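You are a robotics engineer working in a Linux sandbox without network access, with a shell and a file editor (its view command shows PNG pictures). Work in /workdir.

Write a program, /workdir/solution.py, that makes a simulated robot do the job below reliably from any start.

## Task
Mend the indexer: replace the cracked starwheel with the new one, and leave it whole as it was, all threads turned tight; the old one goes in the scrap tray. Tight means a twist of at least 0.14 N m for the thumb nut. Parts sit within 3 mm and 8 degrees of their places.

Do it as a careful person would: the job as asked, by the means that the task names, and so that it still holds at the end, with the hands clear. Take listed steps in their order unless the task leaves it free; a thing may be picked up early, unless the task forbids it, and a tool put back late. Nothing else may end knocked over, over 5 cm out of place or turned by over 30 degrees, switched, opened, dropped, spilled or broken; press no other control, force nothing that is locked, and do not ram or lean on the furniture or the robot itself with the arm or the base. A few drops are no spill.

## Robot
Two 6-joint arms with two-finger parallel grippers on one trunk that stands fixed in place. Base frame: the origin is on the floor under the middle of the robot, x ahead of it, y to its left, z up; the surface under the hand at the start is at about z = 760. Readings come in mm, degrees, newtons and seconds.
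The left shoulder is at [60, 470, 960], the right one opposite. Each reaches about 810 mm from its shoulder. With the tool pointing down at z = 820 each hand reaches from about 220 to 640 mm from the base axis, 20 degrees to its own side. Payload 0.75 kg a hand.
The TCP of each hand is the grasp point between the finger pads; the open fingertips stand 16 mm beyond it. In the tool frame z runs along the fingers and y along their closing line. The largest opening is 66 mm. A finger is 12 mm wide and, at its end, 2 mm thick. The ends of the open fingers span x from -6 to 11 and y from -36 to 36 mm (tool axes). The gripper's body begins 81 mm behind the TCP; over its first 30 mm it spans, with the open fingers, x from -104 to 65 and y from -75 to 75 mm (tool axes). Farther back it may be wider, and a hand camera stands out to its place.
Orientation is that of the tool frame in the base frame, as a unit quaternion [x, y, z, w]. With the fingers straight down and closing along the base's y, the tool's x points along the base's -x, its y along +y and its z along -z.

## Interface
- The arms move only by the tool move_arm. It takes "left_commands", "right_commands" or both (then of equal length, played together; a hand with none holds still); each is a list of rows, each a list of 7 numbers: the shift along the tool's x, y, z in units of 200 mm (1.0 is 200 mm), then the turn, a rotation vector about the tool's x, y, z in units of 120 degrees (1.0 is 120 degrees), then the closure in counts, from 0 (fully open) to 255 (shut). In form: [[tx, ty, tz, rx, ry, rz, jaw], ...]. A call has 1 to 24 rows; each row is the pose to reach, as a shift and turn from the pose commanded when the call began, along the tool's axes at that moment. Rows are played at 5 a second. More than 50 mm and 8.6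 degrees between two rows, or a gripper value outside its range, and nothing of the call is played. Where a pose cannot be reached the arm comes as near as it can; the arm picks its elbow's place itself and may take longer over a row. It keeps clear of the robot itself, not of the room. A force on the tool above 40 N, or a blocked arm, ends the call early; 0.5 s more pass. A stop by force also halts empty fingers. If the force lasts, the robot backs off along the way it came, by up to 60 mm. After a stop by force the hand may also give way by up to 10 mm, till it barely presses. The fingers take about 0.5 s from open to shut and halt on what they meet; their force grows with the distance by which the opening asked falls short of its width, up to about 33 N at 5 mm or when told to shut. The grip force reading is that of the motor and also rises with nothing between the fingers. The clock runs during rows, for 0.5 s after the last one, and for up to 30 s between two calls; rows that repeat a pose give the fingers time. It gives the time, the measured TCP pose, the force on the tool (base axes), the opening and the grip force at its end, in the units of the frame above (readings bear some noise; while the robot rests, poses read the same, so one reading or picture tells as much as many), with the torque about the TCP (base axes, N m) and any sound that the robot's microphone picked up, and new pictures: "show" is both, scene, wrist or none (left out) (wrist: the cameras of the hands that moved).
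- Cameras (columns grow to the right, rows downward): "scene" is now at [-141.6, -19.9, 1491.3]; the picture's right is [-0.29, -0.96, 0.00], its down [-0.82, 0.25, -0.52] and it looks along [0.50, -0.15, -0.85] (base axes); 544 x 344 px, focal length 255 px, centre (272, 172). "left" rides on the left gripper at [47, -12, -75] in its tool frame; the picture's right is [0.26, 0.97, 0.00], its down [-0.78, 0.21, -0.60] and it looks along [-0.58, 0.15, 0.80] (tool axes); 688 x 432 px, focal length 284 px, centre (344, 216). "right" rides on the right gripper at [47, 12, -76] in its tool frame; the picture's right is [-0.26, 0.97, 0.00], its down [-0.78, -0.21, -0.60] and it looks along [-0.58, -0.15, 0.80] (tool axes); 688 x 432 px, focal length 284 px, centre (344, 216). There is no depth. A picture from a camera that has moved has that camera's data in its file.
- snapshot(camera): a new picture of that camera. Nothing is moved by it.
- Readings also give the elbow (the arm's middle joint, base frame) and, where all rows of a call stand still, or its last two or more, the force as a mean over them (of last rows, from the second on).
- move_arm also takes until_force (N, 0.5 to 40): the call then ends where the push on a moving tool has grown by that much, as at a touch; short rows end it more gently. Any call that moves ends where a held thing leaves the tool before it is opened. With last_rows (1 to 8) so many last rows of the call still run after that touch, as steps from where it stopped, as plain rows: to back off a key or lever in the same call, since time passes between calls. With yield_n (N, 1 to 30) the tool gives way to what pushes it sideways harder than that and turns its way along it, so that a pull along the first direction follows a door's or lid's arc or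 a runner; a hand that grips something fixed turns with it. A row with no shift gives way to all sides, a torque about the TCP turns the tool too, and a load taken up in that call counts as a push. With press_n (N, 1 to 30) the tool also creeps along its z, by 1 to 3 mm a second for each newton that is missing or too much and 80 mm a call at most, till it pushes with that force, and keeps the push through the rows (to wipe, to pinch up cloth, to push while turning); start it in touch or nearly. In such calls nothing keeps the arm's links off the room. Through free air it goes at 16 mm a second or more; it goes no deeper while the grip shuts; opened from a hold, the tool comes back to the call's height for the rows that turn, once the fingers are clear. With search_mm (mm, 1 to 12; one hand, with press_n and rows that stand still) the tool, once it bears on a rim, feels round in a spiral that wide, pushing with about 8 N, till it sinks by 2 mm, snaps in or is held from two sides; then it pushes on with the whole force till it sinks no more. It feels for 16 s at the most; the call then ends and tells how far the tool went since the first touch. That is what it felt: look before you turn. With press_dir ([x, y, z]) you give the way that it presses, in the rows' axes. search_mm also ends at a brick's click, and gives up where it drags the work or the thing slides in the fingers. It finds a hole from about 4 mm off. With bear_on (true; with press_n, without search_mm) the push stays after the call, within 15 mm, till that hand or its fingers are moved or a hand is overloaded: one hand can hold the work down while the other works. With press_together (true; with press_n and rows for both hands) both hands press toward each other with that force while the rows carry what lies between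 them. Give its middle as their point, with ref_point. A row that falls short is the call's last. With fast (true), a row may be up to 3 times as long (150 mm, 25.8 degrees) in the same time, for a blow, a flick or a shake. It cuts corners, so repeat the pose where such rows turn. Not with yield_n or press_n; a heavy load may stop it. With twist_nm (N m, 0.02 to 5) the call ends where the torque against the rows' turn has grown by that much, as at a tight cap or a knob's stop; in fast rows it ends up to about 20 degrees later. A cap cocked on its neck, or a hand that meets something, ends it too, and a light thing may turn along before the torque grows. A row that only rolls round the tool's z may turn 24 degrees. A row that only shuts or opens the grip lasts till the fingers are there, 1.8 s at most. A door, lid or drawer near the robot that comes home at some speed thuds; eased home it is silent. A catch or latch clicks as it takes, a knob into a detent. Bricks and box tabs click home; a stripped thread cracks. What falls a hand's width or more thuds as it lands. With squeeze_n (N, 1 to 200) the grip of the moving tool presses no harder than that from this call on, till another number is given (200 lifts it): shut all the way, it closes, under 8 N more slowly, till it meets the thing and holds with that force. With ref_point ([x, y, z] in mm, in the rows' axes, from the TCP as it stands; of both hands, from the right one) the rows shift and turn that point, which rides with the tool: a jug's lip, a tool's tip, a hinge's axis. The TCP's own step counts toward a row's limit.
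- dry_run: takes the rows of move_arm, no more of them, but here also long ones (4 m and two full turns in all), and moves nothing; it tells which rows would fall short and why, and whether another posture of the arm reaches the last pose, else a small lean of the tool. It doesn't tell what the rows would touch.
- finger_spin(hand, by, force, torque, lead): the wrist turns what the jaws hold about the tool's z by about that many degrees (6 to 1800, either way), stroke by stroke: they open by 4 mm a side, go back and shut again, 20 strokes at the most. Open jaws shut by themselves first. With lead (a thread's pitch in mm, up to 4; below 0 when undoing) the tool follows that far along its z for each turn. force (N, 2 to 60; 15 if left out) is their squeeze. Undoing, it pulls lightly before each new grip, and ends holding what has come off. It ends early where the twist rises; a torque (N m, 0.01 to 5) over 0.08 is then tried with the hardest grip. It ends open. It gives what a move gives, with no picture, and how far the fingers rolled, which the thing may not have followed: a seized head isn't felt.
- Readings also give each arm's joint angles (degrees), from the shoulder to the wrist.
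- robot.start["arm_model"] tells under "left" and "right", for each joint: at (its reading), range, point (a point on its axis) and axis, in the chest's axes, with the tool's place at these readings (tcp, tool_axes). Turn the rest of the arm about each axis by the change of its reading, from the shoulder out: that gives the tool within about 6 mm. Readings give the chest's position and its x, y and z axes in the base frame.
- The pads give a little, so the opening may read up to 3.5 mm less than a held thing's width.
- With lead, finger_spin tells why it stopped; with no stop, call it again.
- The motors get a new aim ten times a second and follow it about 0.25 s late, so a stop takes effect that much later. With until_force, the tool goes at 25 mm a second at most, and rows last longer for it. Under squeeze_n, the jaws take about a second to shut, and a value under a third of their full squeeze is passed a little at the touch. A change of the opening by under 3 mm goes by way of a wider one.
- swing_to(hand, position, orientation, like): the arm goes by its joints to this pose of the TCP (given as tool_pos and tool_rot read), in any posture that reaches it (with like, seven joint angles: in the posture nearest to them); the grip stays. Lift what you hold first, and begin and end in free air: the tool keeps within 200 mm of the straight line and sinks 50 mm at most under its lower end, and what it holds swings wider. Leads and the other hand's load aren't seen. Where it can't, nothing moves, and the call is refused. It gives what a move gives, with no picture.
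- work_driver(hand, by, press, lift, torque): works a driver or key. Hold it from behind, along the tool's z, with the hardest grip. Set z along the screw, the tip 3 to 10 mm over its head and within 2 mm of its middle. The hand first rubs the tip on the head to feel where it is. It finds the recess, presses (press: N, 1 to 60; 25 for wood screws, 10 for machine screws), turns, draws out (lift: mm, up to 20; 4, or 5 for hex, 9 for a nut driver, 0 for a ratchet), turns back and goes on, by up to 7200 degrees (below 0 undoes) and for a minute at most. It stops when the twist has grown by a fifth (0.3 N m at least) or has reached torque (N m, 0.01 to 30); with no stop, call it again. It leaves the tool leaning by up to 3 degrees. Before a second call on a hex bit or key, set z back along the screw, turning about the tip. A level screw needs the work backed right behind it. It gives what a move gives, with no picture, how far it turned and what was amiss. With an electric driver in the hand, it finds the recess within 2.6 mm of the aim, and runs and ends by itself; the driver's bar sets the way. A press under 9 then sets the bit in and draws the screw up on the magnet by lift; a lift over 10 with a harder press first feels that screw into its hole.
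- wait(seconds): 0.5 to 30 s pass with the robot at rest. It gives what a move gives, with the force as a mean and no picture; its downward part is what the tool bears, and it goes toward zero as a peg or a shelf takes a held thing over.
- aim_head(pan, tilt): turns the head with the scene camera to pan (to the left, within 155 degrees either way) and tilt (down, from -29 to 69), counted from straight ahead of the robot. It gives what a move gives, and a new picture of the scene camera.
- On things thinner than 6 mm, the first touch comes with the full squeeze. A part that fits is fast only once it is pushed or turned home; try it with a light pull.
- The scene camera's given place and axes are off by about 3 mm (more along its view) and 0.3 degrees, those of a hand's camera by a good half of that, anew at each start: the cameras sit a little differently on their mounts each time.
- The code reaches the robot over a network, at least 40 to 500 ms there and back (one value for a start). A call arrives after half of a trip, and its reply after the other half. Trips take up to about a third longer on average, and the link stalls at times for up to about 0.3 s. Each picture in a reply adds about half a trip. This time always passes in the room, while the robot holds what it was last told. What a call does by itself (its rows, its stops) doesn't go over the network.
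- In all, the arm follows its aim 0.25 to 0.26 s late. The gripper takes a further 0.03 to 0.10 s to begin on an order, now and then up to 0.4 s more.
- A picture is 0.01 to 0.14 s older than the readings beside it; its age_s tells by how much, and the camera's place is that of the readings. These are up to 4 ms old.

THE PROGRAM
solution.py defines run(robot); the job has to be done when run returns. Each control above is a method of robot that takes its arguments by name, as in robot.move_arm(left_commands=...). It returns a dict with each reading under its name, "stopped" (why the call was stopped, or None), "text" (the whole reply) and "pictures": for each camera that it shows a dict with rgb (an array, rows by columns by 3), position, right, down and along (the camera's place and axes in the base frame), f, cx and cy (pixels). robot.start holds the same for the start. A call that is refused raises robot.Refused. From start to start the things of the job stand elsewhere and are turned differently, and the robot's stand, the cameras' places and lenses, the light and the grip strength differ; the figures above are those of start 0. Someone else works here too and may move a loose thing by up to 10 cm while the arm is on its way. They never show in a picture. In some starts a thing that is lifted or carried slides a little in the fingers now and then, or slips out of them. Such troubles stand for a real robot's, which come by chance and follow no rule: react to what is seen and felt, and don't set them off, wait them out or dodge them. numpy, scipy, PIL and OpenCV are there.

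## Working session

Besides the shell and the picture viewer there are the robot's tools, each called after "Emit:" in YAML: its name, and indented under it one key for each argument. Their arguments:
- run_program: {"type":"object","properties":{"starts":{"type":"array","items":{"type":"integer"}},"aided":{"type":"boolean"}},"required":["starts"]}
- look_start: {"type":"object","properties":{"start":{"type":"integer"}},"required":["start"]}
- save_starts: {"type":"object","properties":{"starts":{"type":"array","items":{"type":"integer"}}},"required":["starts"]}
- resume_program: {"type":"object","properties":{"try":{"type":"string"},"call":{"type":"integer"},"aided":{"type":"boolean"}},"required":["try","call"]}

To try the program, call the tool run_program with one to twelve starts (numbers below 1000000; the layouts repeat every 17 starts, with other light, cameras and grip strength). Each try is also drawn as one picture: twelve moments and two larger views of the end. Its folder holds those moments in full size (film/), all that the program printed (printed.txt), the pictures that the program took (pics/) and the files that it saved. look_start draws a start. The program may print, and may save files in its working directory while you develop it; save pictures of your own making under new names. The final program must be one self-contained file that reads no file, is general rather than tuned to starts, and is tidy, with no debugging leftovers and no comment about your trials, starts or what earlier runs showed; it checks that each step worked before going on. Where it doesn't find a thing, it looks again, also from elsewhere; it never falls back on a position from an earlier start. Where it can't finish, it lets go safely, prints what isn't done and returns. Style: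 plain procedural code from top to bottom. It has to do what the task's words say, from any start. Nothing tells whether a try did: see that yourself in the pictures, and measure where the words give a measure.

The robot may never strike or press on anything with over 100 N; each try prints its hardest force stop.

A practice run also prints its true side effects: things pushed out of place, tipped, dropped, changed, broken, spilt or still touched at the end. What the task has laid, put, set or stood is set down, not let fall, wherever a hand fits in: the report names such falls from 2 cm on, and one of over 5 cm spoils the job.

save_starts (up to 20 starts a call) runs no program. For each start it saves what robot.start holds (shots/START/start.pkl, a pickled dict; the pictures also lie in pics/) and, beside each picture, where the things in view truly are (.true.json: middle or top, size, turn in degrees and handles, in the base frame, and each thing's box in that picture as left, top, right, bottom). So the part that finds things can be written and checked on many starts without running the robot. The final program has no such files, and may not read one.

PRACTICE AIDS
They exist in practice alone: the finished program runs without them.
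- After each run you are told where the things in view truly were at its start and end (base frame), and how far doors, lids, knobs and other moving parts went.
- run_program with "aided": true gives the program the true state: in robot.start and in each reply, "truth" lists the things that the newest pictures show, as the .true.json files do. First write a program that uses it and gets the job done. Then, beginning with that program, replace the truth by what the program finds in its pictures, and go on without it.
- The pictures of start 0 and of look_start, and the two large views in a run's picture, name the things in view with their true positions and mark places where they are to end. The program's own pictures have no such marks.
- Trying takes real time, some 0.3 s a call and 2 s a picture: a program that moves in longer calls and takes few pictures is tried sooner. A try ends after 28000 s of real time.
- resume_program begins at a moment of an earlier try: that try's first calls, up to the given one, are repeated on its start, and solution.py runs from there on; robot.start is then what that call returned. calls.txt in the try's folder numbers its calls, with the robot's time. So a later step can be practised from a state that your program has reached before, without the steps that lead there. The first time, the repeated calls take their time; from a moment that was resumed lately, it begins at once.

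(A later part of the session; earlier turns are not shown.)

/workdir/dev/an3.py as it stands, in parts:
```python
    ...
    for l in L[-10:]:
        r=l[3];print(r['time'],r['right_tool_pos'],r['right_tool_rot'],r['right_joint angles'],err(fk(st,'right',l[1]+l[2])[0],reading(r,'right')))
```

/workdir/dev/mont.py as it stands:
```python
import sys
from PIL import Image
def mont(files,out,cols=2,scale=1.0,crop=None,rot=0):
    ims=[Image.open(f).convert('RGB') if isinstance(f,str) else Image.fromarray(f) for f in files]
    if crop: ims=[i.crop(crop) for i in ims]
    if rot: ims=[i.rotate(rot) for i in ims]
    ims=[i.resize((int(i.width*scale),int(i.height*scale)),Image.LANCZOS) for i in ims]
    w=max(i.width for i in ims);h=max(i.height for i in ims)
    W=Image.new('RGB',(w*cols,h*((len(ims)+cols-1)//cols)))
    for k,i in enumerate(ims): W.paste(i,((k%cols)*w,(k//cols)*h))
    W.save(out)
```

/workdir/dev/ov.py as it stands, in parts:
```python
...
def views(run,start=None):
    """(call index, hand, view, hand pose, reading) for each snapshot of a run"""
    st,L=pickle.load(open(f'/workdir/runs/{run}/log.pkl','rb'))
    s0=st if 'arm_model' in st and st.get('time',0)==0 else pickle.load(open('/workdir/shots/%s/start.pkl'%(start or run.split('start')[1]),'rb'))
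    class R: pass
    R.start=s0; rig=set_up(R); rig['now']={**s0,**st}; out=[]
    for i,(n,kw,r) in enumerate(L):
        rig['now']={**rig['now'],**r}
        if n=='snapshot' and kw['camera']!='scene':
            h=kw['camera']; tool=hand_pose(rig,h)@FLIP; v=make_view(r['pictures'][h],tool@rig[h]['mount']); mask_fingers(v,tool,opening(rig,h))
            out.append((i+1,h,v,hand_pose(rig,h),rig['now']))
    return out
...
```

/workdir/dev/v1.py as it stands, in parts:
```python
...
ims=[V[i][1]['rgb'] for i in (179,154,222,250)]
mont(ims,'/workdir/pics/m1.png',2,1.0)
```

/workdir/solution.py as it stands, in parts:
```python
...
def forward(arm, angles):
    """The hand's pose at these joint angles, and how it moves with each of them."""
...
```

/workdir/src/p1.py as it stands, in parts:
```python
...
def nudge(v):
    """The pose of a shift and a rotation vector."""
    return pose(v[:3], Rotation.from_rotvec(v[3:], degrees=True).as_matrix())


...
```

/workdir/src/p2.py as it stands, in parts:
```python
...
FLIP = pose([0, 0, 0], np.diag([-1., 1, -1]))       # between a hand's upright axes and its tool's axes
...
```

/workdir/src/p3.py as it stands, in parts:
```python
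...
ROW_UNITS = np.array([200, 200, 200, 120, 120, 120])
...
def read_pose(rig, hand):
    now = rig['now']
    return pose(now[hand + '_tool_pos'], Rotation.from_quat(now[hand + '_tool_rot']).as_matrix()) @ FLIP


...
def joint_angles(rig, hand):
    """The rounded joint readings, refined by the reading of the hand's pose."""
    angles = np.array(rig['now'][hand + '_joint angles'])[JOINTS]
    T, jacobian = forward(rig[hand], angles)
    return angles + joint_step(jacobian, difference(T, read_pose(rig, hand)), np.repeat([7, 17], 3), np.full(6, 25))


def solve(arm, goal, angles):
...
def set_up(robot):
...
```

```bash
cd /workdir; cut -c1-170 runs/016_start4/printed.txt | grep -v "grasp thumb\|undo [0-9] \|undo 1[0-5]" | head -135
```

```text
6 survey indexer 0.92 [464.  -35.8 759.9   0.    0.   -0.5]
6 survey scrap tray [363.3 121.4 759.7  -0.   -0.    0.1] (370.0, 120.0, 0.0, -90.0, 0)
6 survey new wheel [ 482.8 -237.5  760.1    0.    -0.    19.3] (480.0, -241.0, 0.0, -161.0, 0)
11 indexer right 0.85 [455.9 -35.4 760.4   1.2   1.6   1.5]
13 site 0.89 [0.  0.6 0.1 0.2 0.  0.1] [ 4.   3.7 -1.7 -1.4 -1.7 -2.1]
13 on post thumb nut 0.88 [ 0.   0.  63.4 -0.  -0.   0. ] (460.0, -38.0, 64.0, -90.0, 0)
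17 site 0.86 [ 0.6  0.5  0.5  0.2 -0.7 -0. ] [ 4.5  3.5 -2.1 -1.5 -1.  -2. ]
      78 move r [465.3 -34.3 855.6] [-1.3 -1.5 -8.2 -0.2  0.2 -0. ] [0.3, -0.2, -1.0] 38.1
116 undo 16 23.10 [0.1, 0.08, -0.08] (460.0, -38.0, 69.0, 152.0, 0)
117 pull 8 0.20 [-3.8, -3.8, -11.9] (460.0, -38.0, 69.0, 153.0, 0)
125 undo 17 23.10 [0.04, -0.02, -0.07] (460.0, -38.0, 71.0, -86.0, 0)
126 pull 8 13.60 [-1.4, -1.5, -3.1] (461.0, -37.0, 84.0, -86.0, 0)
127 pull 14 18.01 [-0.5, -0.7, -3.9] (462.0, -36.0, 89.0, -86.0, 1)
128 held 0.75 [  0.5   0.  -22.4   0.2   0.6   0.1]
128 site 0.84 [-0.8 -0.3 -0.5 -0.2  0.6  0.1] [ 4.   3.4 -1.6 -1.3 -1.6 -2.2]
135 put thumb nut 4 [ 351.3 -113.9  760.     0.     0.    -0.4] (347.0, -117.0, 0.0, -105.0, 0)
CHECKPOINT taking off the thumb nut 135 201.4
139 site 0.88 [-0.  -0.1  0.3  0.1 -0.1 -0.2] [ 4.2  3.7 -1.8 -1.5 -1.6 -2. ]
139 on post collar 0.89 [ 0.1 -0.  50.6 -0.  -0.  -0. ] (460.0, -38.0, 51.0, -90.0, 0)
142 site 0.88 [ 0.1  0.3  0.  -0.1  0.1  0.1] [ 4.   3.4 -1.8 -1.4 -1.7 -2. ]
145 grasp collar 28.80 [ -1.    0.  -20.1  -0.3   0.3   0.2]
146 lift [-0.9 -1.3 67.9 -0.2  0.3 -0.1] [0.9, 1.0, -3.7] (459.0, -39.0, 68.0, -90.0, 0)
147 lift [-0.9 -1.3 89.1  0.   0.1 -0.3] [-2.9, -2.5, -2.4] (459.0, -39.0, 89.0, -90.0, 0)
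148 held 0.88 [ -0.8  -0.1 -21.1  -0.3   1.5   0.2]
148 site 0.81 [ 0.  -0.  -0.1  0.  -0.  -0. ] [ 4.   3.4 -1.7 -1.4 -1.6 -2. ]
155 put collar 4 [ 298.4 -129.2  760.     0.     0.    -0.7] (294.0, -132.0, 0.0, -89.0, 0)
CHECKPOINT taking off the collar 155 230.6
159 site 0.87 [-0.2 -0.3  0.3 -0.1 -0.1 -0. ] [ 4.4  3.6 -2.  -1.4 -1.6 -2. ]
159 on post old wheel 0.89 [ 0.1  0.  30.9  0.1 -0.   0. ] (460.0, -38.0, 31.0, -90.0, 0)
162 site 0.86 [ 0.2  0.5 -0.2  0.1  0.  -0.1] [ 4.1  3.2 -1.8 -1.4 -1.6 -1.9]
166 grasp old wheel 22.80 [ -0.    0.  -25.5  -0.1   0.1   0.3]
167 lift [-0.1 -0.2 45.3  0.2 -0.2  0.1] [2.9, 3.7, -3.4] (460.0, -38.0, 45.0, -90.0, 1)
168 lift [-0.1 -0.5 58.4  0.1 -0.1  0. ] [1.1, 2.1, -3.4] (460.0, -38.0, 58.0, -90.0, 1)
169 lift [-0.2 -0.7 75.7  0.2 -0.2  0.1] [-2.4, -0.5, -2.9] (460.0, -39.0, 75.0, -90.0, 1)
170 lift [-0.9 -1.6 83.3  0.2 -0.2  0.1] [-1.9, -2.0, -2.3] (459.0, -39.0, 83.0, -90.0, 1)
171 held 0.85 [  0.3   0.1 -25.8   0.4  -0.    0.5]
171 site 0.73 [ 0.  -0.4  0.   0.1 -0.1  0.2] [ 4.2  3.7 -1.8 -1.5 -1.5 -2. ]
179 put old wheel 4 [325.6  -9.8 760.    0.    0.   -0.8] (321.0, -13.0, 0.0, -90.0, 0)
190 indexer left 0.88 [455.7 -30.6 758.3  -0.1   2.5   2.4]
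192 sight old wheel 0.88 [326.4  -9.3 759.1   0.6  -0.3   0.2] (321.0, -13.0, 0.0, -90.0, 0)
195 closer old wheel 0.85 [326.3  -9.8 759.4   0.4  -0.3   0.4]
198 closer old wheel 0.88 [326.6  -9.7 759.5   0.3  -0.4   0.6]
205 grasp old wheel 22.80 [ -0.1   0.  -27.7  -0.4  -0.1   0.1]
208 sight scrap tray 0.89 [376.7 117.2 763.5   0.3  -0.1   0.2] (370.0, 120.0, 0.0, -90.0, 0)
215 put old wheel 8 [378.  114.7 760.    0.    0.    0.4] (373.0, 114.0, 4.0, -91.0, 0)
217 sight old wheel 0.88 [377.3 114.5 763.6  -0.5  -0.3  89.6] (373.0, 114.0, 4.0, -91.0, 0)
CHECKPOINT putting the cracked starwheel in the scrap tray 217 314.7
224 sight new wheel 0.88 [ 485.6 -237.9  757.8   -0.8   -0.4  107.8] (480.0, -241.0, 0.0, -161.0, 0)
227 closer new wheel 0.85 [ 485.7 -238.1  757.5    0.6   -1.   -72.4]
229 closer new wheel 0.88 [ 485.2 -238.   757.8    0.7   -0.9  -72.4]
231 grasp new wheel 22.80 [ -0.7   0.  -27.6  -0.4  -0.1   0.3]
236 held 0.89 [ -0.9  -0.  -27.5  -0.1   0.    0.2]
236 site 0.61 [ 0.   0.   0.2 -0.1  0.   0.2] [ 4.1  3.5 -2.  -1.5 -1.6 -2.2]
239 held 0.89 [ -0.9  -0.  -27.4   0.    0.1   0.3]
239 site 0.74 [-0.2 -0.3 -0.4  0.   0.  -0.1] [ 4.2  3.9 -1.6 -1.5 -1.6 -2.1]
239 aim [ 0.8  0.4 83.3  0.1  0.   0. ] (461.0, -38.0, 84.0, -90.0, 0)
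240 down 75.50 [ 0.3  2.5 74.4  0.5 -0.1  0. ] [10.4, 9.4, 1.2] (460.0, -36.0, 74.0, -90.0, 1)
241 wiggled 75.50 [-0.2  0.6 76.1  0.1 -0.3  0.3] [-4.7, -5.9, -2.1] (460.0, -38.0, 76.0, -90.0, 1)
242 down 75.50 [-1.6  0.5 65.2  0.1 -0.1  0.3] [7.0, 7.4, 0.6] (458.0, -38.0, 65.0, -90.0, 0)
243 down 63.50 [-0.   0.2 55.6  0.3 -0.5  0.2] [6.3, 5.3, 1.3] (460.0, -38.0, 55.0, -90.0, 1)
244 down 38.80 [ 0.4  1.2 36.8  0.4 -0.5  0.1] [-0.3, 0.2, 2.1] (460.0, -38.0, 36.0, -90.0, 1)
245 wiggled 38.80 [-0.8  1.1 31.1  0.2 -0.3  1.1] [2.8, 2.2, 0.7] (460.0, -38.0, 31.0, -91.0, 1)
246 seat [-0.8  1.2 31.   0.2 -0.3  1.1] [0.5, -0.3, 4.3] (460.0, -38.0, 31.0, -92.0, 1)
249 site 0.67 [ 0.2  0.3  0.1 -0.1  0.  -0.1] [ 4.   3.5 -1.7 -1.4 -1.6 -2. ]
249 on post new wheel 0.92 [ 0.2  0.3 31.2  0.   0.  88.8] (460.0, -38.0, 31.0, -91.0, 0)
CHECKPOINT fitting the new starwheel 249 371.6
253 sight collar 0.93 [ 297.4 -130.3  758.5    0.    -0.1   -0.7] (294.0, -132.0, 0.0, -89.0, 0)
256 closer collar 0.90 [ 298.1 -129.7  757.8   -0.    -0.1   -0. ]
258 closer collar 0.91 [ 298.1 -129.2  759.1   -0.    -0.2   -0. ]
260 grasp collar 28.80 [ -0.8   0.  -17.9  -0.3   0.1  -0.3]
264 held 0.90 [ -0.9  -0.1 -18.3  -0.4   1.5  -0.3]
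264 site 0.72 [-0.3  0.5 -0.1 -0.3  0.6 -0.7] [ 3.2  2.5 -1.6 -1.1 -2.2 -1.3]
267 held 0.87 [ -0.9  -0.1 -18.2  -0.5   1.7  -0.3]
267 site 0.70 [-0.2 -0.4 -0.4 -0.   0.3 -0.2] [ 2.9  2.9 -1.2 -1.1 -2.5 -1.2]
267 aim [-0.3  1.  81.6 -0.3 -0.2  0.3] (460.0, -36.0, 82.0, -92.0, 1)
268 down 75.50 [-0.5  1.3 73.2 -0.2 -0.3  0.3] [0.5, -0.2, 1.6] (460.0, -36.0, 73.0, -92.0, 1)
269 wiggled 75.50 [ 0.6  0.6 71.3 -0.3 -0.4  0.2] [2.8, 2.4, 2.5] (461.0, -37.0, 71.0, -92.0, 1)
270 down 63.50 [ 0.5  1.1 62.4 -0.3 -0.5  0.3] [5.7, 4.2, 8.7] (461.0, -37.0, 62.0, -92.0, 1)
271 wiggled 63.50 [-0.7  0.  55.6 -0.6 -0.3  0.3] [-5.1, -6.0, -0.3] (460.0, -38.0, 55.0, -91.0, 1)
272 seat [-0.4  0.3 50.7 -0.5 -0.3  0.3] [5.1, 4.4, 9.0] (460.0, -38.0, 51.0, -91.0, 1)
275 site 0.66 [ 0.6  0.2  1.   0.4 -0.2  0.2] [ 2.7  3.2 -2.2 -1.4 -2.3 -1.4]
275 on post collar 0.90 [-0.2 -0.  49.7 -0.  -0.1  0. ] (460.0, -38.0, 51.0, -91.0, 0)
CHECKPOINT fitting the collar 275 416.1
278 sight thumb nut 0.81 [ 351.2 -115.   758.6   -0.     0.    -0.4] (347.0, -117.0, 0.0, -105.0, 0)
281 closer thumb nut 0.89 [ 350.2 -114.3  758.4   -0.     0.     0. ]
283 closer thumb nut 0.75 [ 350.  -114.   758.9   -0.    -0.     0. ]
289 held 0.81 [  1.5  -0.4 -22.7   0.1  -0.7  -0.1]
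289 site 0.76 [ 0.1  0.  -0.6 -0.2 -0.6 -0.1] [ 3.7  2.8 -1.6 -1.2 -1.7 -1.3]
294 held 0.81 [  1.3  -0.4 -22.4   0.1  -0.5  -0.1]
294 site 0.73 [ 0.3  0.1 -0.9  0.  -0.2 -0. ] [ 3.8  2.8 -0.7 -1.2 -1.5 -1.3]
294 aim [ 1.  -0.1 81.9 -0.1  0.4 -0. ] (460.0, -37.0, 85.0, -106.0, 1)
295 down 75.50 [ 2.1  1.  74.8  0.3  0.1 -0. ] [9.1, 9.7, -0.1] (461.0, -36.0, 76.0, -106.0, 1)
296 wiggled 75.50 [ 4.6  1.  82.5  0.7 -0.6  0.1] [-3.1, -2.5, -0.7] (463.0, -36.0, 82.0, -106.0, 3)
297 down 75.50 [ 4.8  2.4 76.5  1.3 -0.9  0. ] [8.4, 9.0, 3.8] (464.0, -35.0, 75.0, -106.0, 3)
298 wiggled 75.50 [ 6.1  2.7 79.3  1.3 -1.4  0.4] [2.0, 2.6, -0.2] (465.0, -35.0, 79.0, -105.0, 2)
299 down 75.50 [ 6.3  3.3 76.1  1.6 -1.7  0.2] [-5.0, -4.7, 3.4] (465.0, -34.0, 75.0, -105.0, 2)
300 wiggled 75.50 [ 6.2  6.5 72.4  1.8 -2.   0.5] [7.1, 7.6, 3.4] (465.0, -31.0, 71.0, -105.0, 2)
301 seat [ 7.4  7.6 72.3  2.2 -2.2  0.5] [4.3, 4.5, 11.1] (466.0, -30.0, 71.0, -105.0, 2)
314 site 0.87 [-0.6 -0.5  0.9  0.1 -0.3  1.3] [ 5.1  3.8 -1.6 -1.4 -1.2 -2.5]
314 on post thumb nut 0.22 [ 0.1  0.1 71.  -0.   0.   0. ] (552.0, -23.0, 0.0, 31.0, 0)
315 site 0.87 [ 0.1  0.   0.1  0.  -0.   0. ] [ 5.   3.8 -1.7 -1.4 -1.2 -2.6]
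315 on post thumb nut 0.20 [ 0.1  0.  71.7 -0.   0.   0. ] (552.0, -23.0, 0.0, 31.0, 0)
317 sight thumb nut 0.34 [460.8 -36.5 798.7   0.    0.   -0.6] (552.0, -23.0, 0.0, 31.0, 0)
317 sight thumb nut 0.41 [490.  -48.6 759.9   0.   -0.    0. ] (552.0, -23.0, 0.0, 31.0, 0)
317 sight thumb nut 0.43 [477.3 -53.4 798.1  -0.    0.   -0. ] (552.0, -23.0, 0.0, 31.0, 0)
319 sight thumb nut 0.47 [468.7 -36.7 798.4  -0.    0.   -0.6] (552.0, -23.0, 0.0, 31.0, 0)
319 sight thumb nut 0.48 [ 452.2 -106.6  778.4    0.    -0.     0. ] (552.0, -23.0, 0.0, 31.0, 0)
321 sight thumb nut 0.44 [473.4 -49.3 759.8   0.   -0.   -0.6] (552.0, -23.0, 0.0, 31.0, 0)
321 sight thumb nut 0.55 [516.4 -45.9 760.1  -0.    0.    0. ] (552.0, -23.0, 0.0, 31.0, 0)
321 sight thumb nut 0.20 [428.7  94.6 759.6   0.    0.   -0. ] (552.0, -23.0, 0.0, 31.0, 0)
326 survey thumb nut [504.1 -44.8 759.9  -0.   -0.   -0. ] (552.0, -23.0, 0.0, 31.0, 0)
332 sight thumb nut 0.24 [499.1 -54.1 760.1   0.   -0.   -0. ] (552.0, -23.0, 0.0, 31.0, 0)
332 sight thumb nut 0.23 [494.1 -47.5 798.7  -0.   -0.   -0. ] (552.0, -23.0, 0.0, 31.0, 0)
334 sight thumb nut 0.42 [488.1 -41.7 778.9   0.   -0.   -0. ] (552.0, -23.0, 0.0, 31.0, 0)
334 sight thumb nut 0.49 [449.9 -59.4 799.    0.   -0.    0. ] (552.0, -23.0, 0.0, 31.0, 0)
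334 sight thumb nut 0.46 [497.2 -44.9 759.5  -0.   -0.   -0. ] (552.0, -23.0, 0.0, 31.0, 0)
334 sight thumb nut 0.00 [ 491.9 -150.   798.8    0.     0.     0. ] (552.0, -23.0, 0.0, 31.0, 0)
336 sight thumb nut 0.52 [505.9 -40.9 760.   -0.    0.   -0. ] 
336 sight thumb nut 0.21 [449.5 -98.2 778.6  -0.    0.   -0. ] 
341 survey thumb nut [504.2 -45.  759.9   0.   -0.   -0. ] 
347 sight thumb nut 0.30 [497.6 -52.7 759.6   0.   -0.   -0. ] (552.0, -23.0, 0.0, 31.0, 0)
347 sight thumb nut 0.29 [497.5 -52.7 759.6   0.   -0.   -0. ] (552.0, -23.0, 0.0, 31.0, 0)
349 sight thumb nut 0.43 [496.8 -43.2 759.4  -0.    0.   -0. ] (552.0, -23.0, 0.0, 31.0, 0)
349 sight thumb nut 0.44 [496.7 -43.1 759.5  -0.    0.   -0. ] (552.0, -23.0, 0.0, 31.0, 0)
349 sight thumb nut 0.00 [ 489.5 -149.3  798.8    0.     0.     0. ] (552.0, -23.0, 0.0, 31.0, 0)
351 sight thumb nut 0.54 [487.2 -53.6 798.5   0.   -0.   -0. ] 
351 sight thumb nut 0.21 [ 453.3 -100.4  759.9   -0.     0.    -0. ] 
356 survey thumb nut [504.2 -45.1 759.9   0.   -0.   -0. ] 
362 sight thumb nut 0.29 [491.9 -46.1 798.6   0.   -0.   -0. ] (552.0, -23.0, 0.0, 31.0, 0)
362 sight thumb nut 0.27 [491.9 -46.3 798.7  -0.   -0.    0. ] (552.0, -23.0, 0.0, 31.0, 0)
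364 sight thumb nut 0.43 [488.7 -41.7 778.6  -0.    0.   -0. ] (552.0, -23.0, 0.0, 31.0, 0)
364 sight thumb nut 0.49 [449.8 -59.3 799.2   0.   -0.    0. ] (552.0, -23.0, 0.0, 31.0, 0)
364 sight thumb nut 0.61 [482.3 -75.7 778.1  -0.   -0.    0. ] (552.0, -23.0, 0.0, 31.0, 0)
364 sight thumb nut 0.00 [ 489.  -146.2  798.8    0.     0.     0. ] (552.0, -23.0, 0.0, 31.0, 0)
366 sight thumb nut 0.55 [505.7 -39.9 760.    0.    0.   -0. ] 
```

View /workdir/runs/016_start4/film.png

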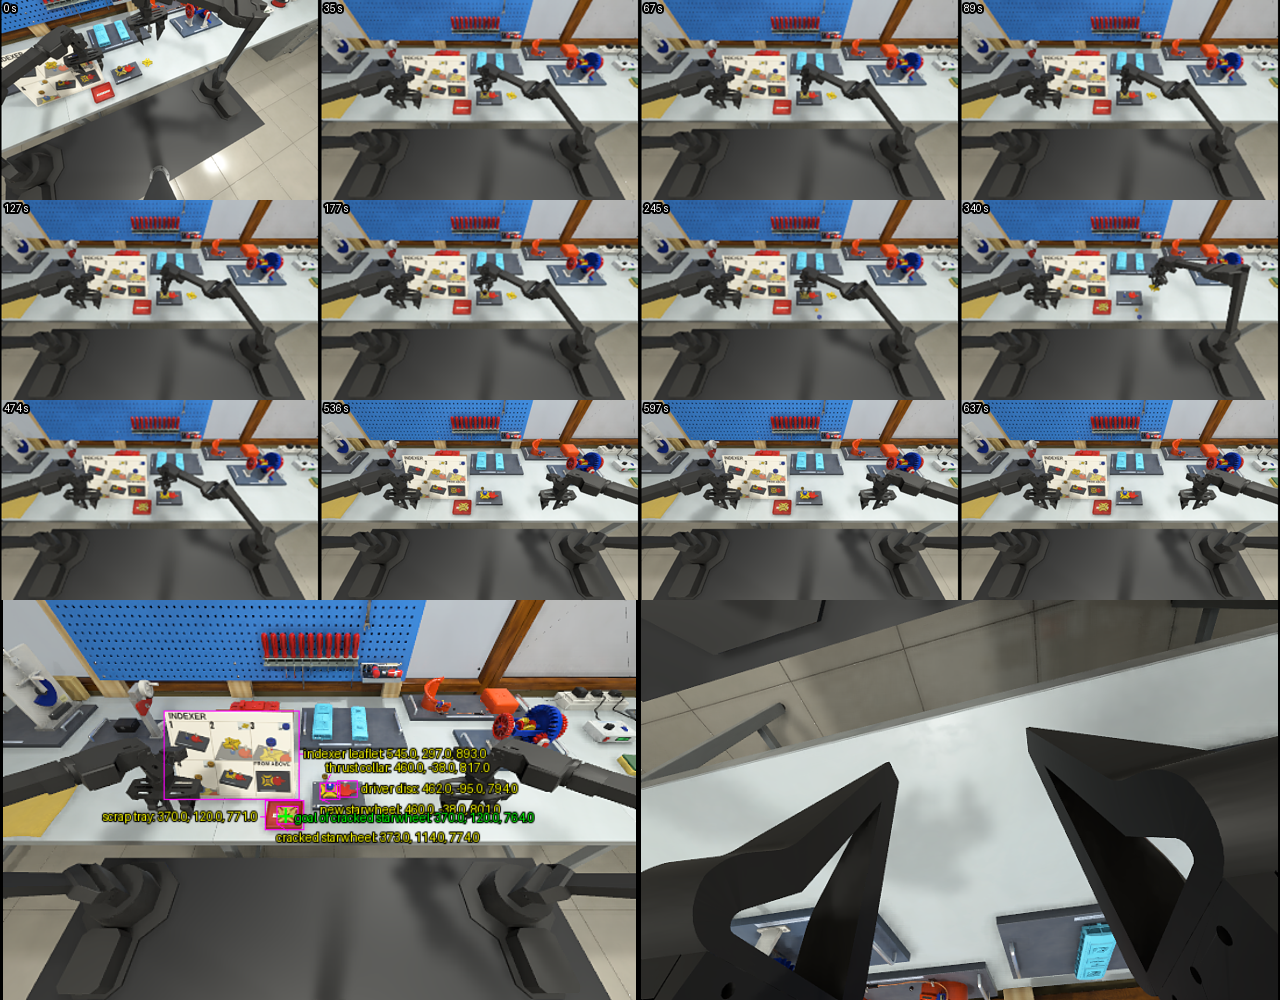

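```bash
cd /workdir/dev && cat > v2.py <<'E'
from ov import *
st,L=pickle.load(open('/workdir/runs/016_start4/log.pkl','rb'))
for i in list(range(72,84))+list(range(236,247))+list(range(284,303)):
    n,kw,r=L[i-1]
    rows=kw.get('right_commands')
    print(i,n,len(rows) if rows else '',np.array(rows[-1][:6])*[200,200,200,120,120,120] if rows else '',np.array(r['right_tool_pos']),np.array(r['right_joint angles'])[[0,1,3,4,5,6]],r['right_contact_force'],r['text'].split('time')[0][:150].replace('\n',' '))
V={i:(h,v,H,n) for i,h,v,H,n in views('016_start4')}
ims=[V[i][1]['rgb'][60:260,240:440] for i in (17,128,281,283,289,294)]
mont(ims,'/workdir/pics/m1.png',3,2.4)
E
python3 v2.py
```

```text
72 move_arm 3 [ 0.  0.  0.  0. -0.  0.] [459.9 -38.3 850.4] [ 46.6  58.3  34.9   1.8  86.1 145. ] [2.8, 2.6, -0.1] 
73 move_arm 6 [   0.    0.    0.    0.    0. -120.] [458.8 -39.4 850.3] [46.5 58.1 35.3  1.9 86.2 25.8] [2.1, 2.1, 0.8] 
74 move_arm 3 [ 0.  0.  0.  0. -0.  0.] [459.1 -39.2 849. ] [46.5 58.1 35.6  1.9 85.8 25.2] [6.8, 6.6, -0.7] 
75 move_arm 6 [  0.    0.    0.    0.    0.  119.7] [460.3 -38.5 853.8] [ 46.5  58.1  34.7   1.7  86.3 144.2] [3.0, 2.3, 1.5] 
76 move_arm 2 [-3.1 -1.3 10.8  0.7 -1.1  0.6] [459.  -40.3 847.5] [ 46.6  58.6  34.9   1.7  86.6 145. ] [-6.0, -6.5, 0.0] 
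77 move_arm 1 [ 3.4  1.4 -8.5 -0.7  1.  -0.5] [459.6 -39.  844.3] [ 46.6  58.8  35.2   1.8  85.7 145. ] [8.0, 8.3, -0.2] 
78 move_arm 3 [  1.4   0.8 -14.7  -0.6   0.8  -0.2] [460.8 -37.8 857.7] [ 46.5  58.7  32.7   1.8  88.  144.9] [0.3, -0.2, -1.0] 
79 move_arm 3 [-3.3 -1.5 10.8  0.4 -0.5  0.1] [458.2 -40.6 846.7] [ 46.6  57.8  36.5   1.8  85.4 144.8] [3.7, 5.2, -1.8] 
80 move_arm 1 [ 2.7  1.9 -4.6 -0.5  0.7  0. ] [459.7 -38.9 848.3] [ 46.6  57.5  36.9   1.8  84.5 144.8] [10.6, 10.7, -0.6] 
81 move_arm 3 [ 0.  0. -0. -0. -0.  0.] [459.5 -39.  848.5] [ 46.5  57.5  36.9   1.8  84.5 144.8] [4.8, 3.7, -0.5] 
82 move_arm 6 [   0.    0.    0.    0.    0. -120.] [459.2 -39.4 849.2] [46.6 57.4 36.9  1.8 84.8 25.3] [-1.9, -2.2, -0.1] 
83 move_arm 3 [ 0. -0.  0.  0.  0.  0.] [459.2 -39.3 849.5] [46.6 57.4 36.8  1.8 84.8 24.9] [3.2, 2.9, -1.1] Traceback (most recent call last):
  File "/workdir/dev/v2.py", line 6, in <module>
    print(i,n,len(rows) if rows else '',np.array(rows[-1][:6])*[200,200,200,120,120,120] if rows else '',np.array(r['right_tool_pos']),np.array(r['right_joint angles'])[[0,1,3,4,5,6]],r['right_contact_force'],r['text'].split('time')[0][:150].replace('\n',' '))
                                                                                                                  ~^^^^^^^^^^^^^^^^^^
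KeyError: 'right_tool_pos'
```

View /workdir/pics/m1.png

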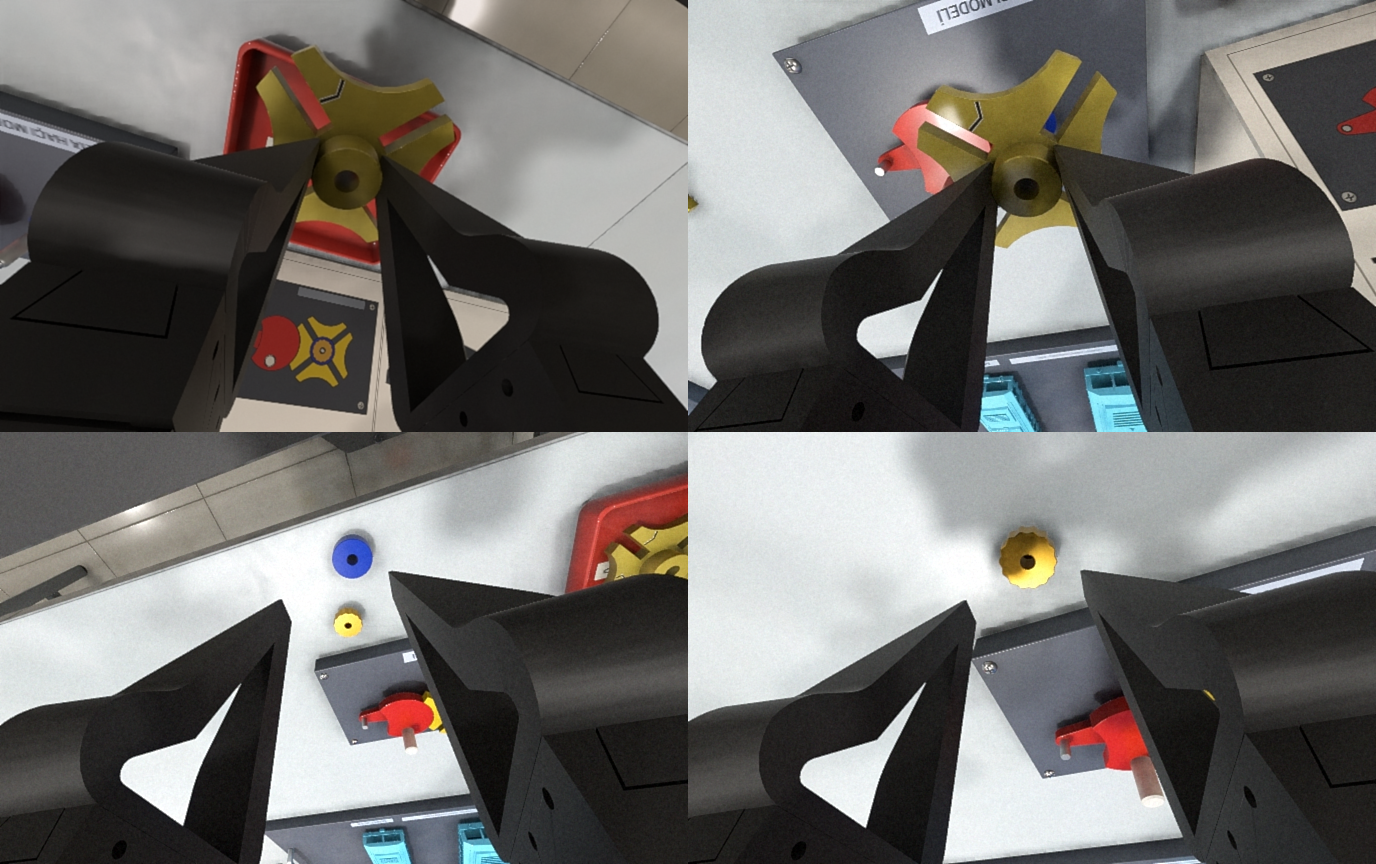

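```bash
cd /workdir/dev && cat > jt.py <<'E'
from ov import *
import sys
def joints(run,hand):
    st,L=pickle.load(open(f'/workdir/runs/{run}/log.pkl','rb'))
    class R: start=st
    rig=set_up(R); arm=rig[hand]
    C=read_pose(rig,hand)@FLIP; qc=joint_angles(rig,hand); out=[]
    for i,(n,kw,r) in enumerate(L):
        rig['now']={**rig['now'],**r}
        rows=kw.get(hand+'_commands')
        if not rows: continue
        path=[]
        for row in rows:
            qc=solve(arm,C@nudge(np.array(row[:6])*ROW_UNITS)@FLIP,qc); path.append(qc)
        C=C@nudge(np.array(rows[-1][:6])*ROW_UNITS)
        q=joint_angles(rig,hand)
        if r['stopped']: C=read_pose(rig,hand)@FLIP; qc=q
        out.append((i+1,len(rows),qc,q,np.array(r[hand+'_tool_pos']),np.array(r[hand+'_contact_force']),r['text'].split('time:')[0].replace('\n',' '),C[:3,3].copy(),r['time']))
    return out
if __name__=='__main__':
    np.set_printoptions(precision=2,suppress=True,linewidth=220)
    out=joints(sys.argv[1],sys.argv[2]); rg=[tuple(map(int,a.split('-'))) for a in sys.argv[3:]]
    prev=None
    for i,n,qc,q,p,F,t,c,tm in out:
        if prev is not None and any(a<=i<=b for a,b in rg): print(i,'%2d'%n,'dcmd',(qc-prev[0])[:5],'dq',(q-prev[1])[:5],'lead',(qc-q)[:5],'q3 %.1f'%q[2],p,F,t[:80])
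        prev=(qc,q)
E
python3 jt.py 016_start4 right 66-84 284-303
cat > v2.py <<'E'
from ov import *
V={i:(h,v,H,n) for i,h,v,H,n in views('016_start4')}
ims=[V[i][1]['rgb'][70:250,250:430] for i in (17,128,281,283,289,294)]
mont(ims,'/workdir/pics/m2.png',3,2.6)
E
python3 v2.py
```

```text
66  1 dcmd [0.04 0.57 0.77 0.05 0.11] dq [ 0.01 -0.01  0.36 -0.01  0.46] lead [ 0.29 -1.67  1.95 -0.2  -1.01] q3 34.7 [459.5 -40.2 849.8] [1.1 0.7 0.1] 
67  3 dcmd [0. 0. 0. 0. 0.] dq [ 0.01 -0.25  0.52 -0.1  -0.4 ] lead [ 0.28 -1.43  1.43 -0.1  -0.61] q3 35.2 [459.6 -40.4 849.5] [10.6  8.3  1.9] 
68  6 dcmd [-0.01  0.02 -0.04 -0.01  0.1 ] dq [ 0.    0.13 -0.33  0.02 -0.2 ] lead [ 0.26 -1.54  1.71 -0.13 -0.31] q3 34.9 [460.7 -38.9 850. ] [7.5 7.4 0.2] 
69  3 dcmd [0. 0. 0. 0. 0.] dq [ 0.14  0.01  0.23 -0.03  0.24] lead [ 0.12 -1.54  1.48 -0.09 -0.55] q3 35.1 [458.5 -39.4 848.7] [ 7.1  7.  -0.3] 
70  6 dcmd [ 0.01 -0.02  0.04  0.01 -0.1 ] dq [ 0.01 -0.04  0.1   0.01  0.05] lead [ 0.12 -1.53  1.43 -0.09 -0.7 ] q3 35.2 [458.1 -39.8 848.5] [-0.1 -0.4 -1.5] 
71  1 dcmd [-0.11  0.02 -0.03 -0.13 -0.47] dq [-0.01 -0.01 -0.39  0.01 -0.19] lead [ 0.02 -1.5   1.79 -0.23 -0.99] q3 34.8 [459.6 -38.3 850.7] [ 6.9  6.9 -0.5] 
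72  3 dcmd [0. 0. 0. 0. 0.] dq [ 0.01 -0.01  0.08 -0.1  -0.11] lead [ 0.01 -1.49  1.71 -0.13 -0.88] q3 34.9 [459.9 -38.3 850.4] [ 2.8  2.6 -0.1] 
73  6 dcmd [-0.01  0.02 -0.04 -0.01  0.1 ] dq [-0.05 -0.2   0.42  0.1   0.13] lead [ 0.04 -1.26  1.25 -0.24 -0.91] q3 35.3 [458.8 -39.4 850.3] [2.1 2.1 0.8] 
74  3 dcmd [0. 0. 0. 0. 0.] dq [-0.01 -0.02  0.29  0.03 -0.39] lead [ 0.06 -1.24  0.96 -0.27 -0.52] q3 35.6 [459.1 -39.2 849. ] [ 6.8  6.6 -0.7] 
75  6 dcmd [ 0.01 -0.02  0.04  0.01 -0.1 ] dq [ 0.03 -0.01 -0.9  -0.18  0.49] lead [ 0.04 -1.25  1.9  -0.07 -1.11] q3 34.7 [460.3 -38.5 853.8] [3.  2.3 1.5] 
76  2 dcmd [-0.03  0.98  0.17 -0.02  0.14] dq [-0.01  0.53  0.16 -0.03  0.25] lead [ 0.01 -0.8   1.9  -0.06 -1.22] q3 34.9 [459.  -40.3 847.5] [-6.  -6.5  0. ] 
77  1 dcmd [ 0.04 -0.52 -0.6   0.03 -0.08] dq [ 0.01  0.16  0.31  0.09 -0.88] lead [ 0.04 -1.49  0.99 -0.12 -0.43] q3 35.2 [459.6 -39.  844.3] [ 8.   8.3 -0.2] 
78  3 dcmd [-0.02 -1.31 -0.24 -0.04  0.54] dq [-0.02 -0.04 -2.5   0.01  2.25] lead [ 0.04 -2.76  3.26 -0.17 -2.14] q3 32.7 [460.8 -37.8 857.7] [ 0.3 -0.2 -1. ] 
79  3 dcmd [-0.05 -0.12  2.32  0.03 -1.54] dq [ 0.02 -0.88  3.83 -0.04 -2.58] lead [-0.03 -2.    1.75 -0.09 -1.1 ] q3 36.5 [458.2 -40.6 846.7] [ 3.7  5.2 -1.8] 
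80  1 dcmd [-0.02 -0.07 -0.73  0.02 -0.08] dq [ 0.   -0.34  0.38  0.01 -0.89] lead [-0.05 -1.72  0.63 -0.09 -0.3 ] q3 36.9 [459.7 -38.9 848.3] [10.6 10.7 -0.6] 
81  3 dcmd [0. 0. 0. 0. 0.] dq [-0.02 -0.02  0.01  0.06  0.04] lead [-0.03 -1.7   0.61 -0.14 -0.34] q3 36.9 [459.5 -39.  848.5] [ 4.8  3.7 -0.5] 
82  6 dcmd [-0.01  0.02 -0.04 -0.01  0.1 ] dq [ 0.01 -0.07 -0.01 -0.07  0.26] lead [-0.05 -1.61  0.58 -0.08 -0.5 ] q3 36.9 [459.2 -39.4 849.2] [-1.9 -2.2 -0.1] 
83  3 dcmd [0. 0. 0. 0. 0.] dq [ 0.01  0.01 -0.07 -0.    0.03] lead [-0.06 -1.62  0.65 -0.08 -0.54] q3 36.8 [459.2 -39.3 849.5] [ 3.2  2.9 -1.1] 
84  7 dcmd [ 0.01 -0.02  0.04  0.01 -0.1 ] dq [ 0.01 -0.03 -0.26  0.   -0.36] lead [-0.06 -1.61  0.96 -0.07 -0.27] q3 36.6 [460.8 -37.6 851.2] [ 8.4  8.7 -0.4] 
284  5 dcmd [ 0.24  2.09  0.22 -0.09 -2.3 ] dq [-0.02  2.31  0.01  0.1  -2.  ] lead [ 0.16  0.28  0.55 -0.39 -0.39] q3 93.1 [ 347.5 -117.7  780.1] [0.2 0.2 2.5] 
285  3 dcmd [0. 0. 0. 0. 0.] dq [ 0.01  0.02  0.01  0.   -0.01] lead [ 0.16  0.26  0.55 -0.39 -0.38] q3 93.1 [ 347.4 -117.7  779.9] [-0.8 -2.   4.7] 
286 17 dcmd [  0.07 -10.9   -4.11  -0.45  13.05] dq [ 0.05 -9.49 -3.22 -0.61 12.55] lead [ 0.18 -1.15 -0.35 -0.23  0.12] q3 89.9 [ 346.6 -118.7  869.9] [ 0.   0.8 -3.4] 
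287  4 dcmd [ -2.14  12.37 -18.99  -0.07   8.31] dq [ -1.8   11.13 -19.14  -0.09   8.57] lead [-0.15  0.09 -0.19 -0.21 -0.14] q3 70.7 [395.8 -85.2 868.1] [-5.8 -6.6  0.2] 
288  6 dcmd [ -1.72  24.43 -46.89   0.01  22.11] dq [ -1.79  25.99 -49.71   0.11  23.48] lead [-0.09 -1.47  2.63 -0.31 -1.51] q3 21.0 [462.4 -38.  869.5] [-6.6 -7.5 -0.1] 
290  2 dcmd [ 0.8  -3.71  5.43 -0.45 -3.03] dq [ 0.55 -2.16  5.19 -0.32 -2.89] lead [ 0.17 -3.02  2.87 -0.44 -1.65] q3 26.2 [457.1 -37.1 864.7] [11.  10.5 -0.5] 
291  1 dcmd [-0.45 -0.06 -0.55 -0.17 -0.05] dq [-0.01 -0.3  -0.53 -0.26 -0.03] lead [-0.27 -2.77  2.85 -0.34 -1.67] q3 25.7 [459.6 -36.  870.5] [ 8.4  8.1 -1.6] 
292  2 dcmd [-0.16  1.54  0.47  0.13  0.  ] dq [-0.23  0.48  0.03 -0.13  0.37] lead [-0.19 -1.72  3.29 -0.09 -2.03] q3 25.7 [460.  -39.6 865.4] [-9.3 -9.1 -1.3] 
293  1 dcmd [ 0.27 -0.09 -0.21  0.17 -0.09] dq [-0.01  0.03 -0.    0.22 -0.32] lead [ 0.08 -1.84  3.08 -0.13 -1.8 ] q3 25.7 [460.3 -38.2 865.1] [-5.  -5.4  0. ] 
295  6 dcmd [ 0.   -1.47  2.53 -0.01 -2.36] dq [-0.   -0.28  1.89 -0.01 -2.03] lead [ 0.09 -3.02  3.72 -0.13 -2.13] q3 27.6 [461.3 -37.3 858. ] [ 9.1  9.7 -0.1] 
296 24 dcmd [-0.    0.   -0.01  0.    0.  ] dq [-0.1  -0.87  0.22 -0.2  -0.18] lead [ 0.19 -2.15  3.49  0.07 -1.94] q3 27.8 [463.5 -37.5 865.7] [-3.1 -2.5 -0.7] 
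297  7 dcmd [-0.   -0.38  1.7  -0.16 -2.07] dq [ 0.   -0.55  2.27  0.21 -2.22] lead [ 0.19 -1.98  2.92 -0.3  -1.79] q3 30.1 [463.6 -36.3 859.6] [8.4 9.  3.8] 
298 24 dcmd [-0. -0. -0. -0.  0.] dq [ 0.07 -0.18 -0.19 -0.35 -0.01] lead [ 0.12 -1.8   3.11  0.04 -1.79] q3 29.9 [464.7 -36.  862.4] [ 2.   2.6 -0.2] 
299  5 dcmd [-0.    0.22  1.09 -0.13 -1.43] dq [ 0.01 -0.7   2.01  0.03 -1.78] lead [ 0.11 -0.88  2.2  -0.12 -1.43] q3 31.9 [464.8 -35.5 859.2] [-5.  -4.7  3.4] 
300 24 dcmd [-0.    0.01 -0.01 -0.    0.01] dq [ 0.24  0.37 -0.01 -0.08 -0.79] lead [-0.13 -1.24  2.2  -0.04 -0.63] q3 31.9 [464.6 -32.4 855.5] [7.1 7.6 3.4] 
301  4 dcmd [-0.    0.11  1.16 -0.05 -1.88] dq [-0.02 -0.08  0.19  0.02 -0.52] lead [-0.11 -1.05  3.17 -0.1  -2.  ] q3 32.1 [465.7 -31.5 855.4] [ 4.3  4.5 11.1] 
302 10 dcmd [ 0.01 -0.01  0.02 -0.   -0.08] dq [-0.8  -0.5   0.93 -0.31 -0.96] lead [ 0.69 -0.56  2.25  0.2  -1.11] q3 33.0 [472.9 -37.6 855.7] [-0.2 -0.7  4.9] 
303  3 dcmd [0. 0. 0. 0. 0.] dq [ 0.52  0.76 -0.14  0.28  0.07] lead [ 0.17 -1.32  2.39 -0.08 -1.18] q3 32.9 [467.5 -34.  848.6] [3.7 3.9 2.2] 
```

View /workdir/pics/m2.png

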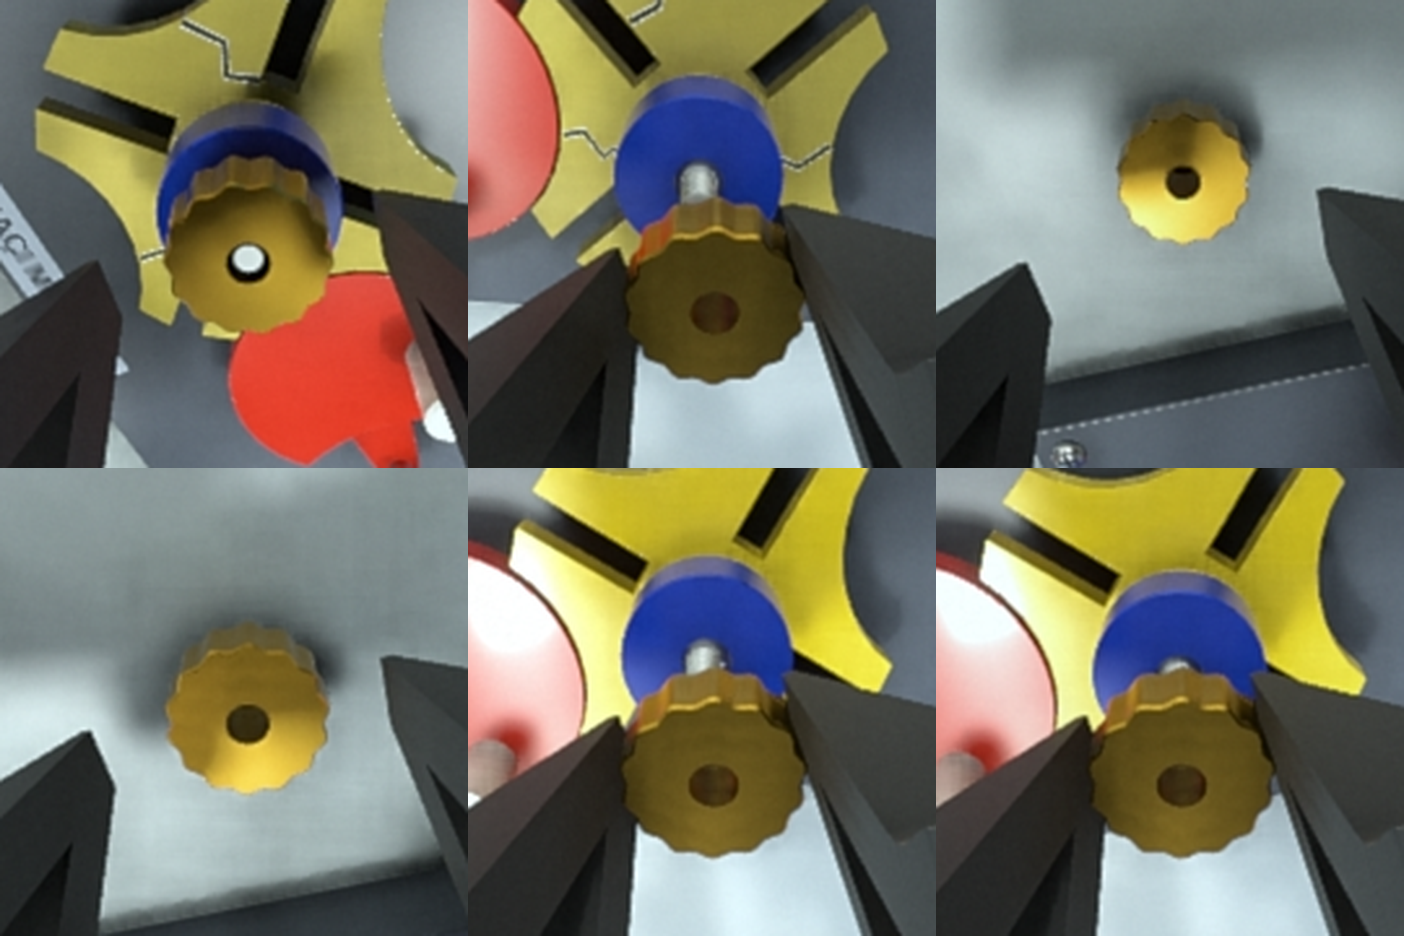

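```bash
cd /workdir/dev && grep -l search_mm ../runs/*/solution.py; cat > jt2.py <<'E'
from jt import *
np.set_printoptions(precision=2,suppress=True,linewidth=220)
def data(run,hand):
    st,L=pickle.load(open(f'/workdir/runs/{run}/log.pkl','rb'))
    class R: start=st
    arm=set_up(R)[hand]; rows=[]
    for i,n,qc,q,p,F,t,c,tm in joints(run,hand):
        r=L[i-1][2]; T,J=forward(arm,q)
        tau=J[:3].T@F/1000*180/np.pi+J[3:].T@np.array(r[hand+'_wrist_torque'])
        rows.append((i,qc,q,tau,J,r[hand+'_grip_width'],n))
    return arm,rows
if __name__=='__main__':
  for run,hand in (('016_start4','right'),('016_start6','left'),('015_start1','right'),('016_start4','left'),('016_start6','right')):
    arm,rows=data(run,hand)
    qc,q,tau=(np.array([r[k] for r in rows]) for k in(1,2,3))
    dq=np.diff(q,axis=0); dl=np.diff(qc-q,axis=0); dt=np.diff(tau,axis=0)
    print(run,hand,len(rows))
    for j in range(6):
        up=dq[:,j]>.5; dn=dq[:,j]<-.5
        m=(np.abs(np.diff(qc,axis=0)[:,2])<12)&(q[1:,2]>50)
        k=np.polyfit(dt[m,j],dl[m,j],1)
        print('  j',j,'tau when moved +: %.2f±%.2f  -: %.2f±%.2f'%(np.median(tau[1:][up,j]),tau[1:][up,j].std(),np.median(tau[1:][dn,j]),tau[1:][dn,j].std()),'slope deg/Nm %.3f'%k[0],'r %.2f'%np.corrcoef(dt[m,j],dl[m,j])[0,1],'res %.2f'%(dl[m,j]-np.polyval(k,dt[m,j])).std(),m.sum())
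E
python3 jt2.py
```

```text
016_start4 right 330
  j 0 tau when moved +: -0.09±0.24  -: 0.10±0.20 slope deg/Nm -0.198 r -0.26 res 0.27 54
  j 1 tau when moved +: 0.43±1.10  -: 0.02±0.89 slope deg/Nm -0.310 r -0.60 res 0.63 54
  j 2 tau when moved +: -1.62±1.25  -: 1.73±1.31 slope deg/Nm -0.170 r -0.54 res 0.35 54
  j 3 tau when moved +: -0.07±0.06  -: 0.06±0.09 slope deg/Nm -0.117 r -0.15 res 0.18 54
  j 4 tau when moved +: 0.92±1.32  -: -1.02±1.32 slope deg/Nm -0.180 r -0.44 res 0.30 54
  j 5 tau when moved +: -0.06±0.02  -: 0.06±0.04 slope deg/Nm -3.372 r -0.61 res 0.32 54
016_start6 left 305
  j 0 tau when moved +: -0.17±0.17  -: 0.26±0.25 slope deg/Nm -0.082 r -0.26 res 0.12 279
  j 1 tau when moved +: -0.58±0.97  -: 1.03±0.73 slope deg/Nm -0.217 r -0.61 res 0.35 279
  j 2 tau when moved +: -1.21±0.91  -: 1.30±0.76 slope deg/Nm -0.096 r -0.44 res 0.25 279
  j 3 tau when moved +: 0.10±0.16  -: -0.00±0.13 slope deg/Nm -0.179 r -0.20 res 0.15 279
  j 4 tau when moved +: -0.16±0.84  -: -0.08±0.87 slope deg/Nm -0.146 r -0.40 res 0.24 279
  j 5 tau when moved +: -0.06±0.03  -: 0.06±0.05 slope deg/Nm -4.293 r -0.73 res 0.36 279
015_start1 right 226
  j 0 tau when moved +: -0.11±0.17  -: 0.11±0.26 slope deg/Nm -0.098 r -0.21 res 0.19 212
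  j 1 tau when moved +: -0.29±0.96  -: 1.36±0.79 slope deg/Nm -0.179 r -0.55 res 0.52 212
  j 2 tau when moved +: -0.61±1.38  -: 0.88±0.85 slope deg/Nm -0.100 r -0.52 res 0.31 212
  j 3 tau when moved +: 0.12±0.14  -: -0.01±0.16 slope deg/Nm 0.040 r 0.05 res 0.15 212
  j 4 tau when moved +: -0.16±0.97  -: 0.10±0.90 slope deg/Nm -0.086 r -0.27 res 0.34 212
  j 5 tau when moved +: -0.08±0.03  -: 0.08±0.03 slope deg/Nm -4.650 r -0.77 res 0.37 212
016_start4 left 33
  j 0 tau when moved +: -0.24±0.32  -: 0.05±0.23 slope deg/Nm -0.197 r -0.45 res 0.21 22
  j 1 tau when moved +: 0.26±0.84  -: -0.01±0.70 slope deg/Nm -0.243 r -0.62 res 0.45 22
  j 2 tau when moved +: -1.81±0.53  -: 1.51±0.70 slope deg/Nm -0.092 r -0.40 res 0.35 22
  j 3 tau when moved +: -0.08±0.06  -: nan±nan slope deg/Nm 0.010 r 0.01 res 0.17 22
  j 4 tau when moved +: -0.12±1.03  -: -0.19±1.16 slope deg/Nm -0.206 r -0.60 res 0.31 22
  j 5 tau when moved +: -0.07±0.02  -: 0.06±0.02 slope deg/Nm -3.016 r -0.72 res 0.23 22
016_start6 right 31
  j 0 tau when moved +: -0.15±0.24  -: 0.12±0.10 slope deg/Nm -0.257 r -0.35 res 0.21 20
  j 1 tau when moved +: 0.35±1.01  -: -0.19±0.99 slope deg/Nm -0.254 r -0.51 res 0.72 20
  j 2 tau when moved +: -2.06±0.99  -: 2.14±0.68 slope deg/Nm -0.275 r -0.75 res 0.43 20
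  j 3 tau when moved +: 0.01±0.00  -: -0.09±0.07 slope deg/Nm -0.066 r -0.05 res 0.19 20
  j 4 tau when moved +: 0.23±1.28  -: -0.73±1.06 slope deg/Nm 0.058 r 0.18 res 0.34 20
  j 5 tau when moved +: -0.07±0.02  -: 0.08±0.02 slope deg/Nm -2.466 r -0.75 res 0.20 20
numpy/_core/fromnumeric.py:3860: RuntimeWarning: Mean of empty slice.
  return _methods._mean(a, axis=axis, dtype=dtype,
numpy/_core/_methods.py:144: RuntimeWarning: invalid value encountered in scalar divide
  ret = ret.dtype.type(ret / rcount)
numpy/_core/_methods.py:222: RuntimeWarning: Degrees of freedom <= 0 for slice
  ret = _var(a, axis=axis, dtype=dtype, out=out, ddof=ddof,
numpy/_core/_methods.py:180: RuntimeWarning: invalid value encountered in divide
  arrmean = um.true_divide(arrmean, div, out=arrmean,
numpy/_core/_methods.py:214: RuntimeWarning: invalid value encountered in scalar divide
  ret = ret.dtype.type(ret / rcount)
```

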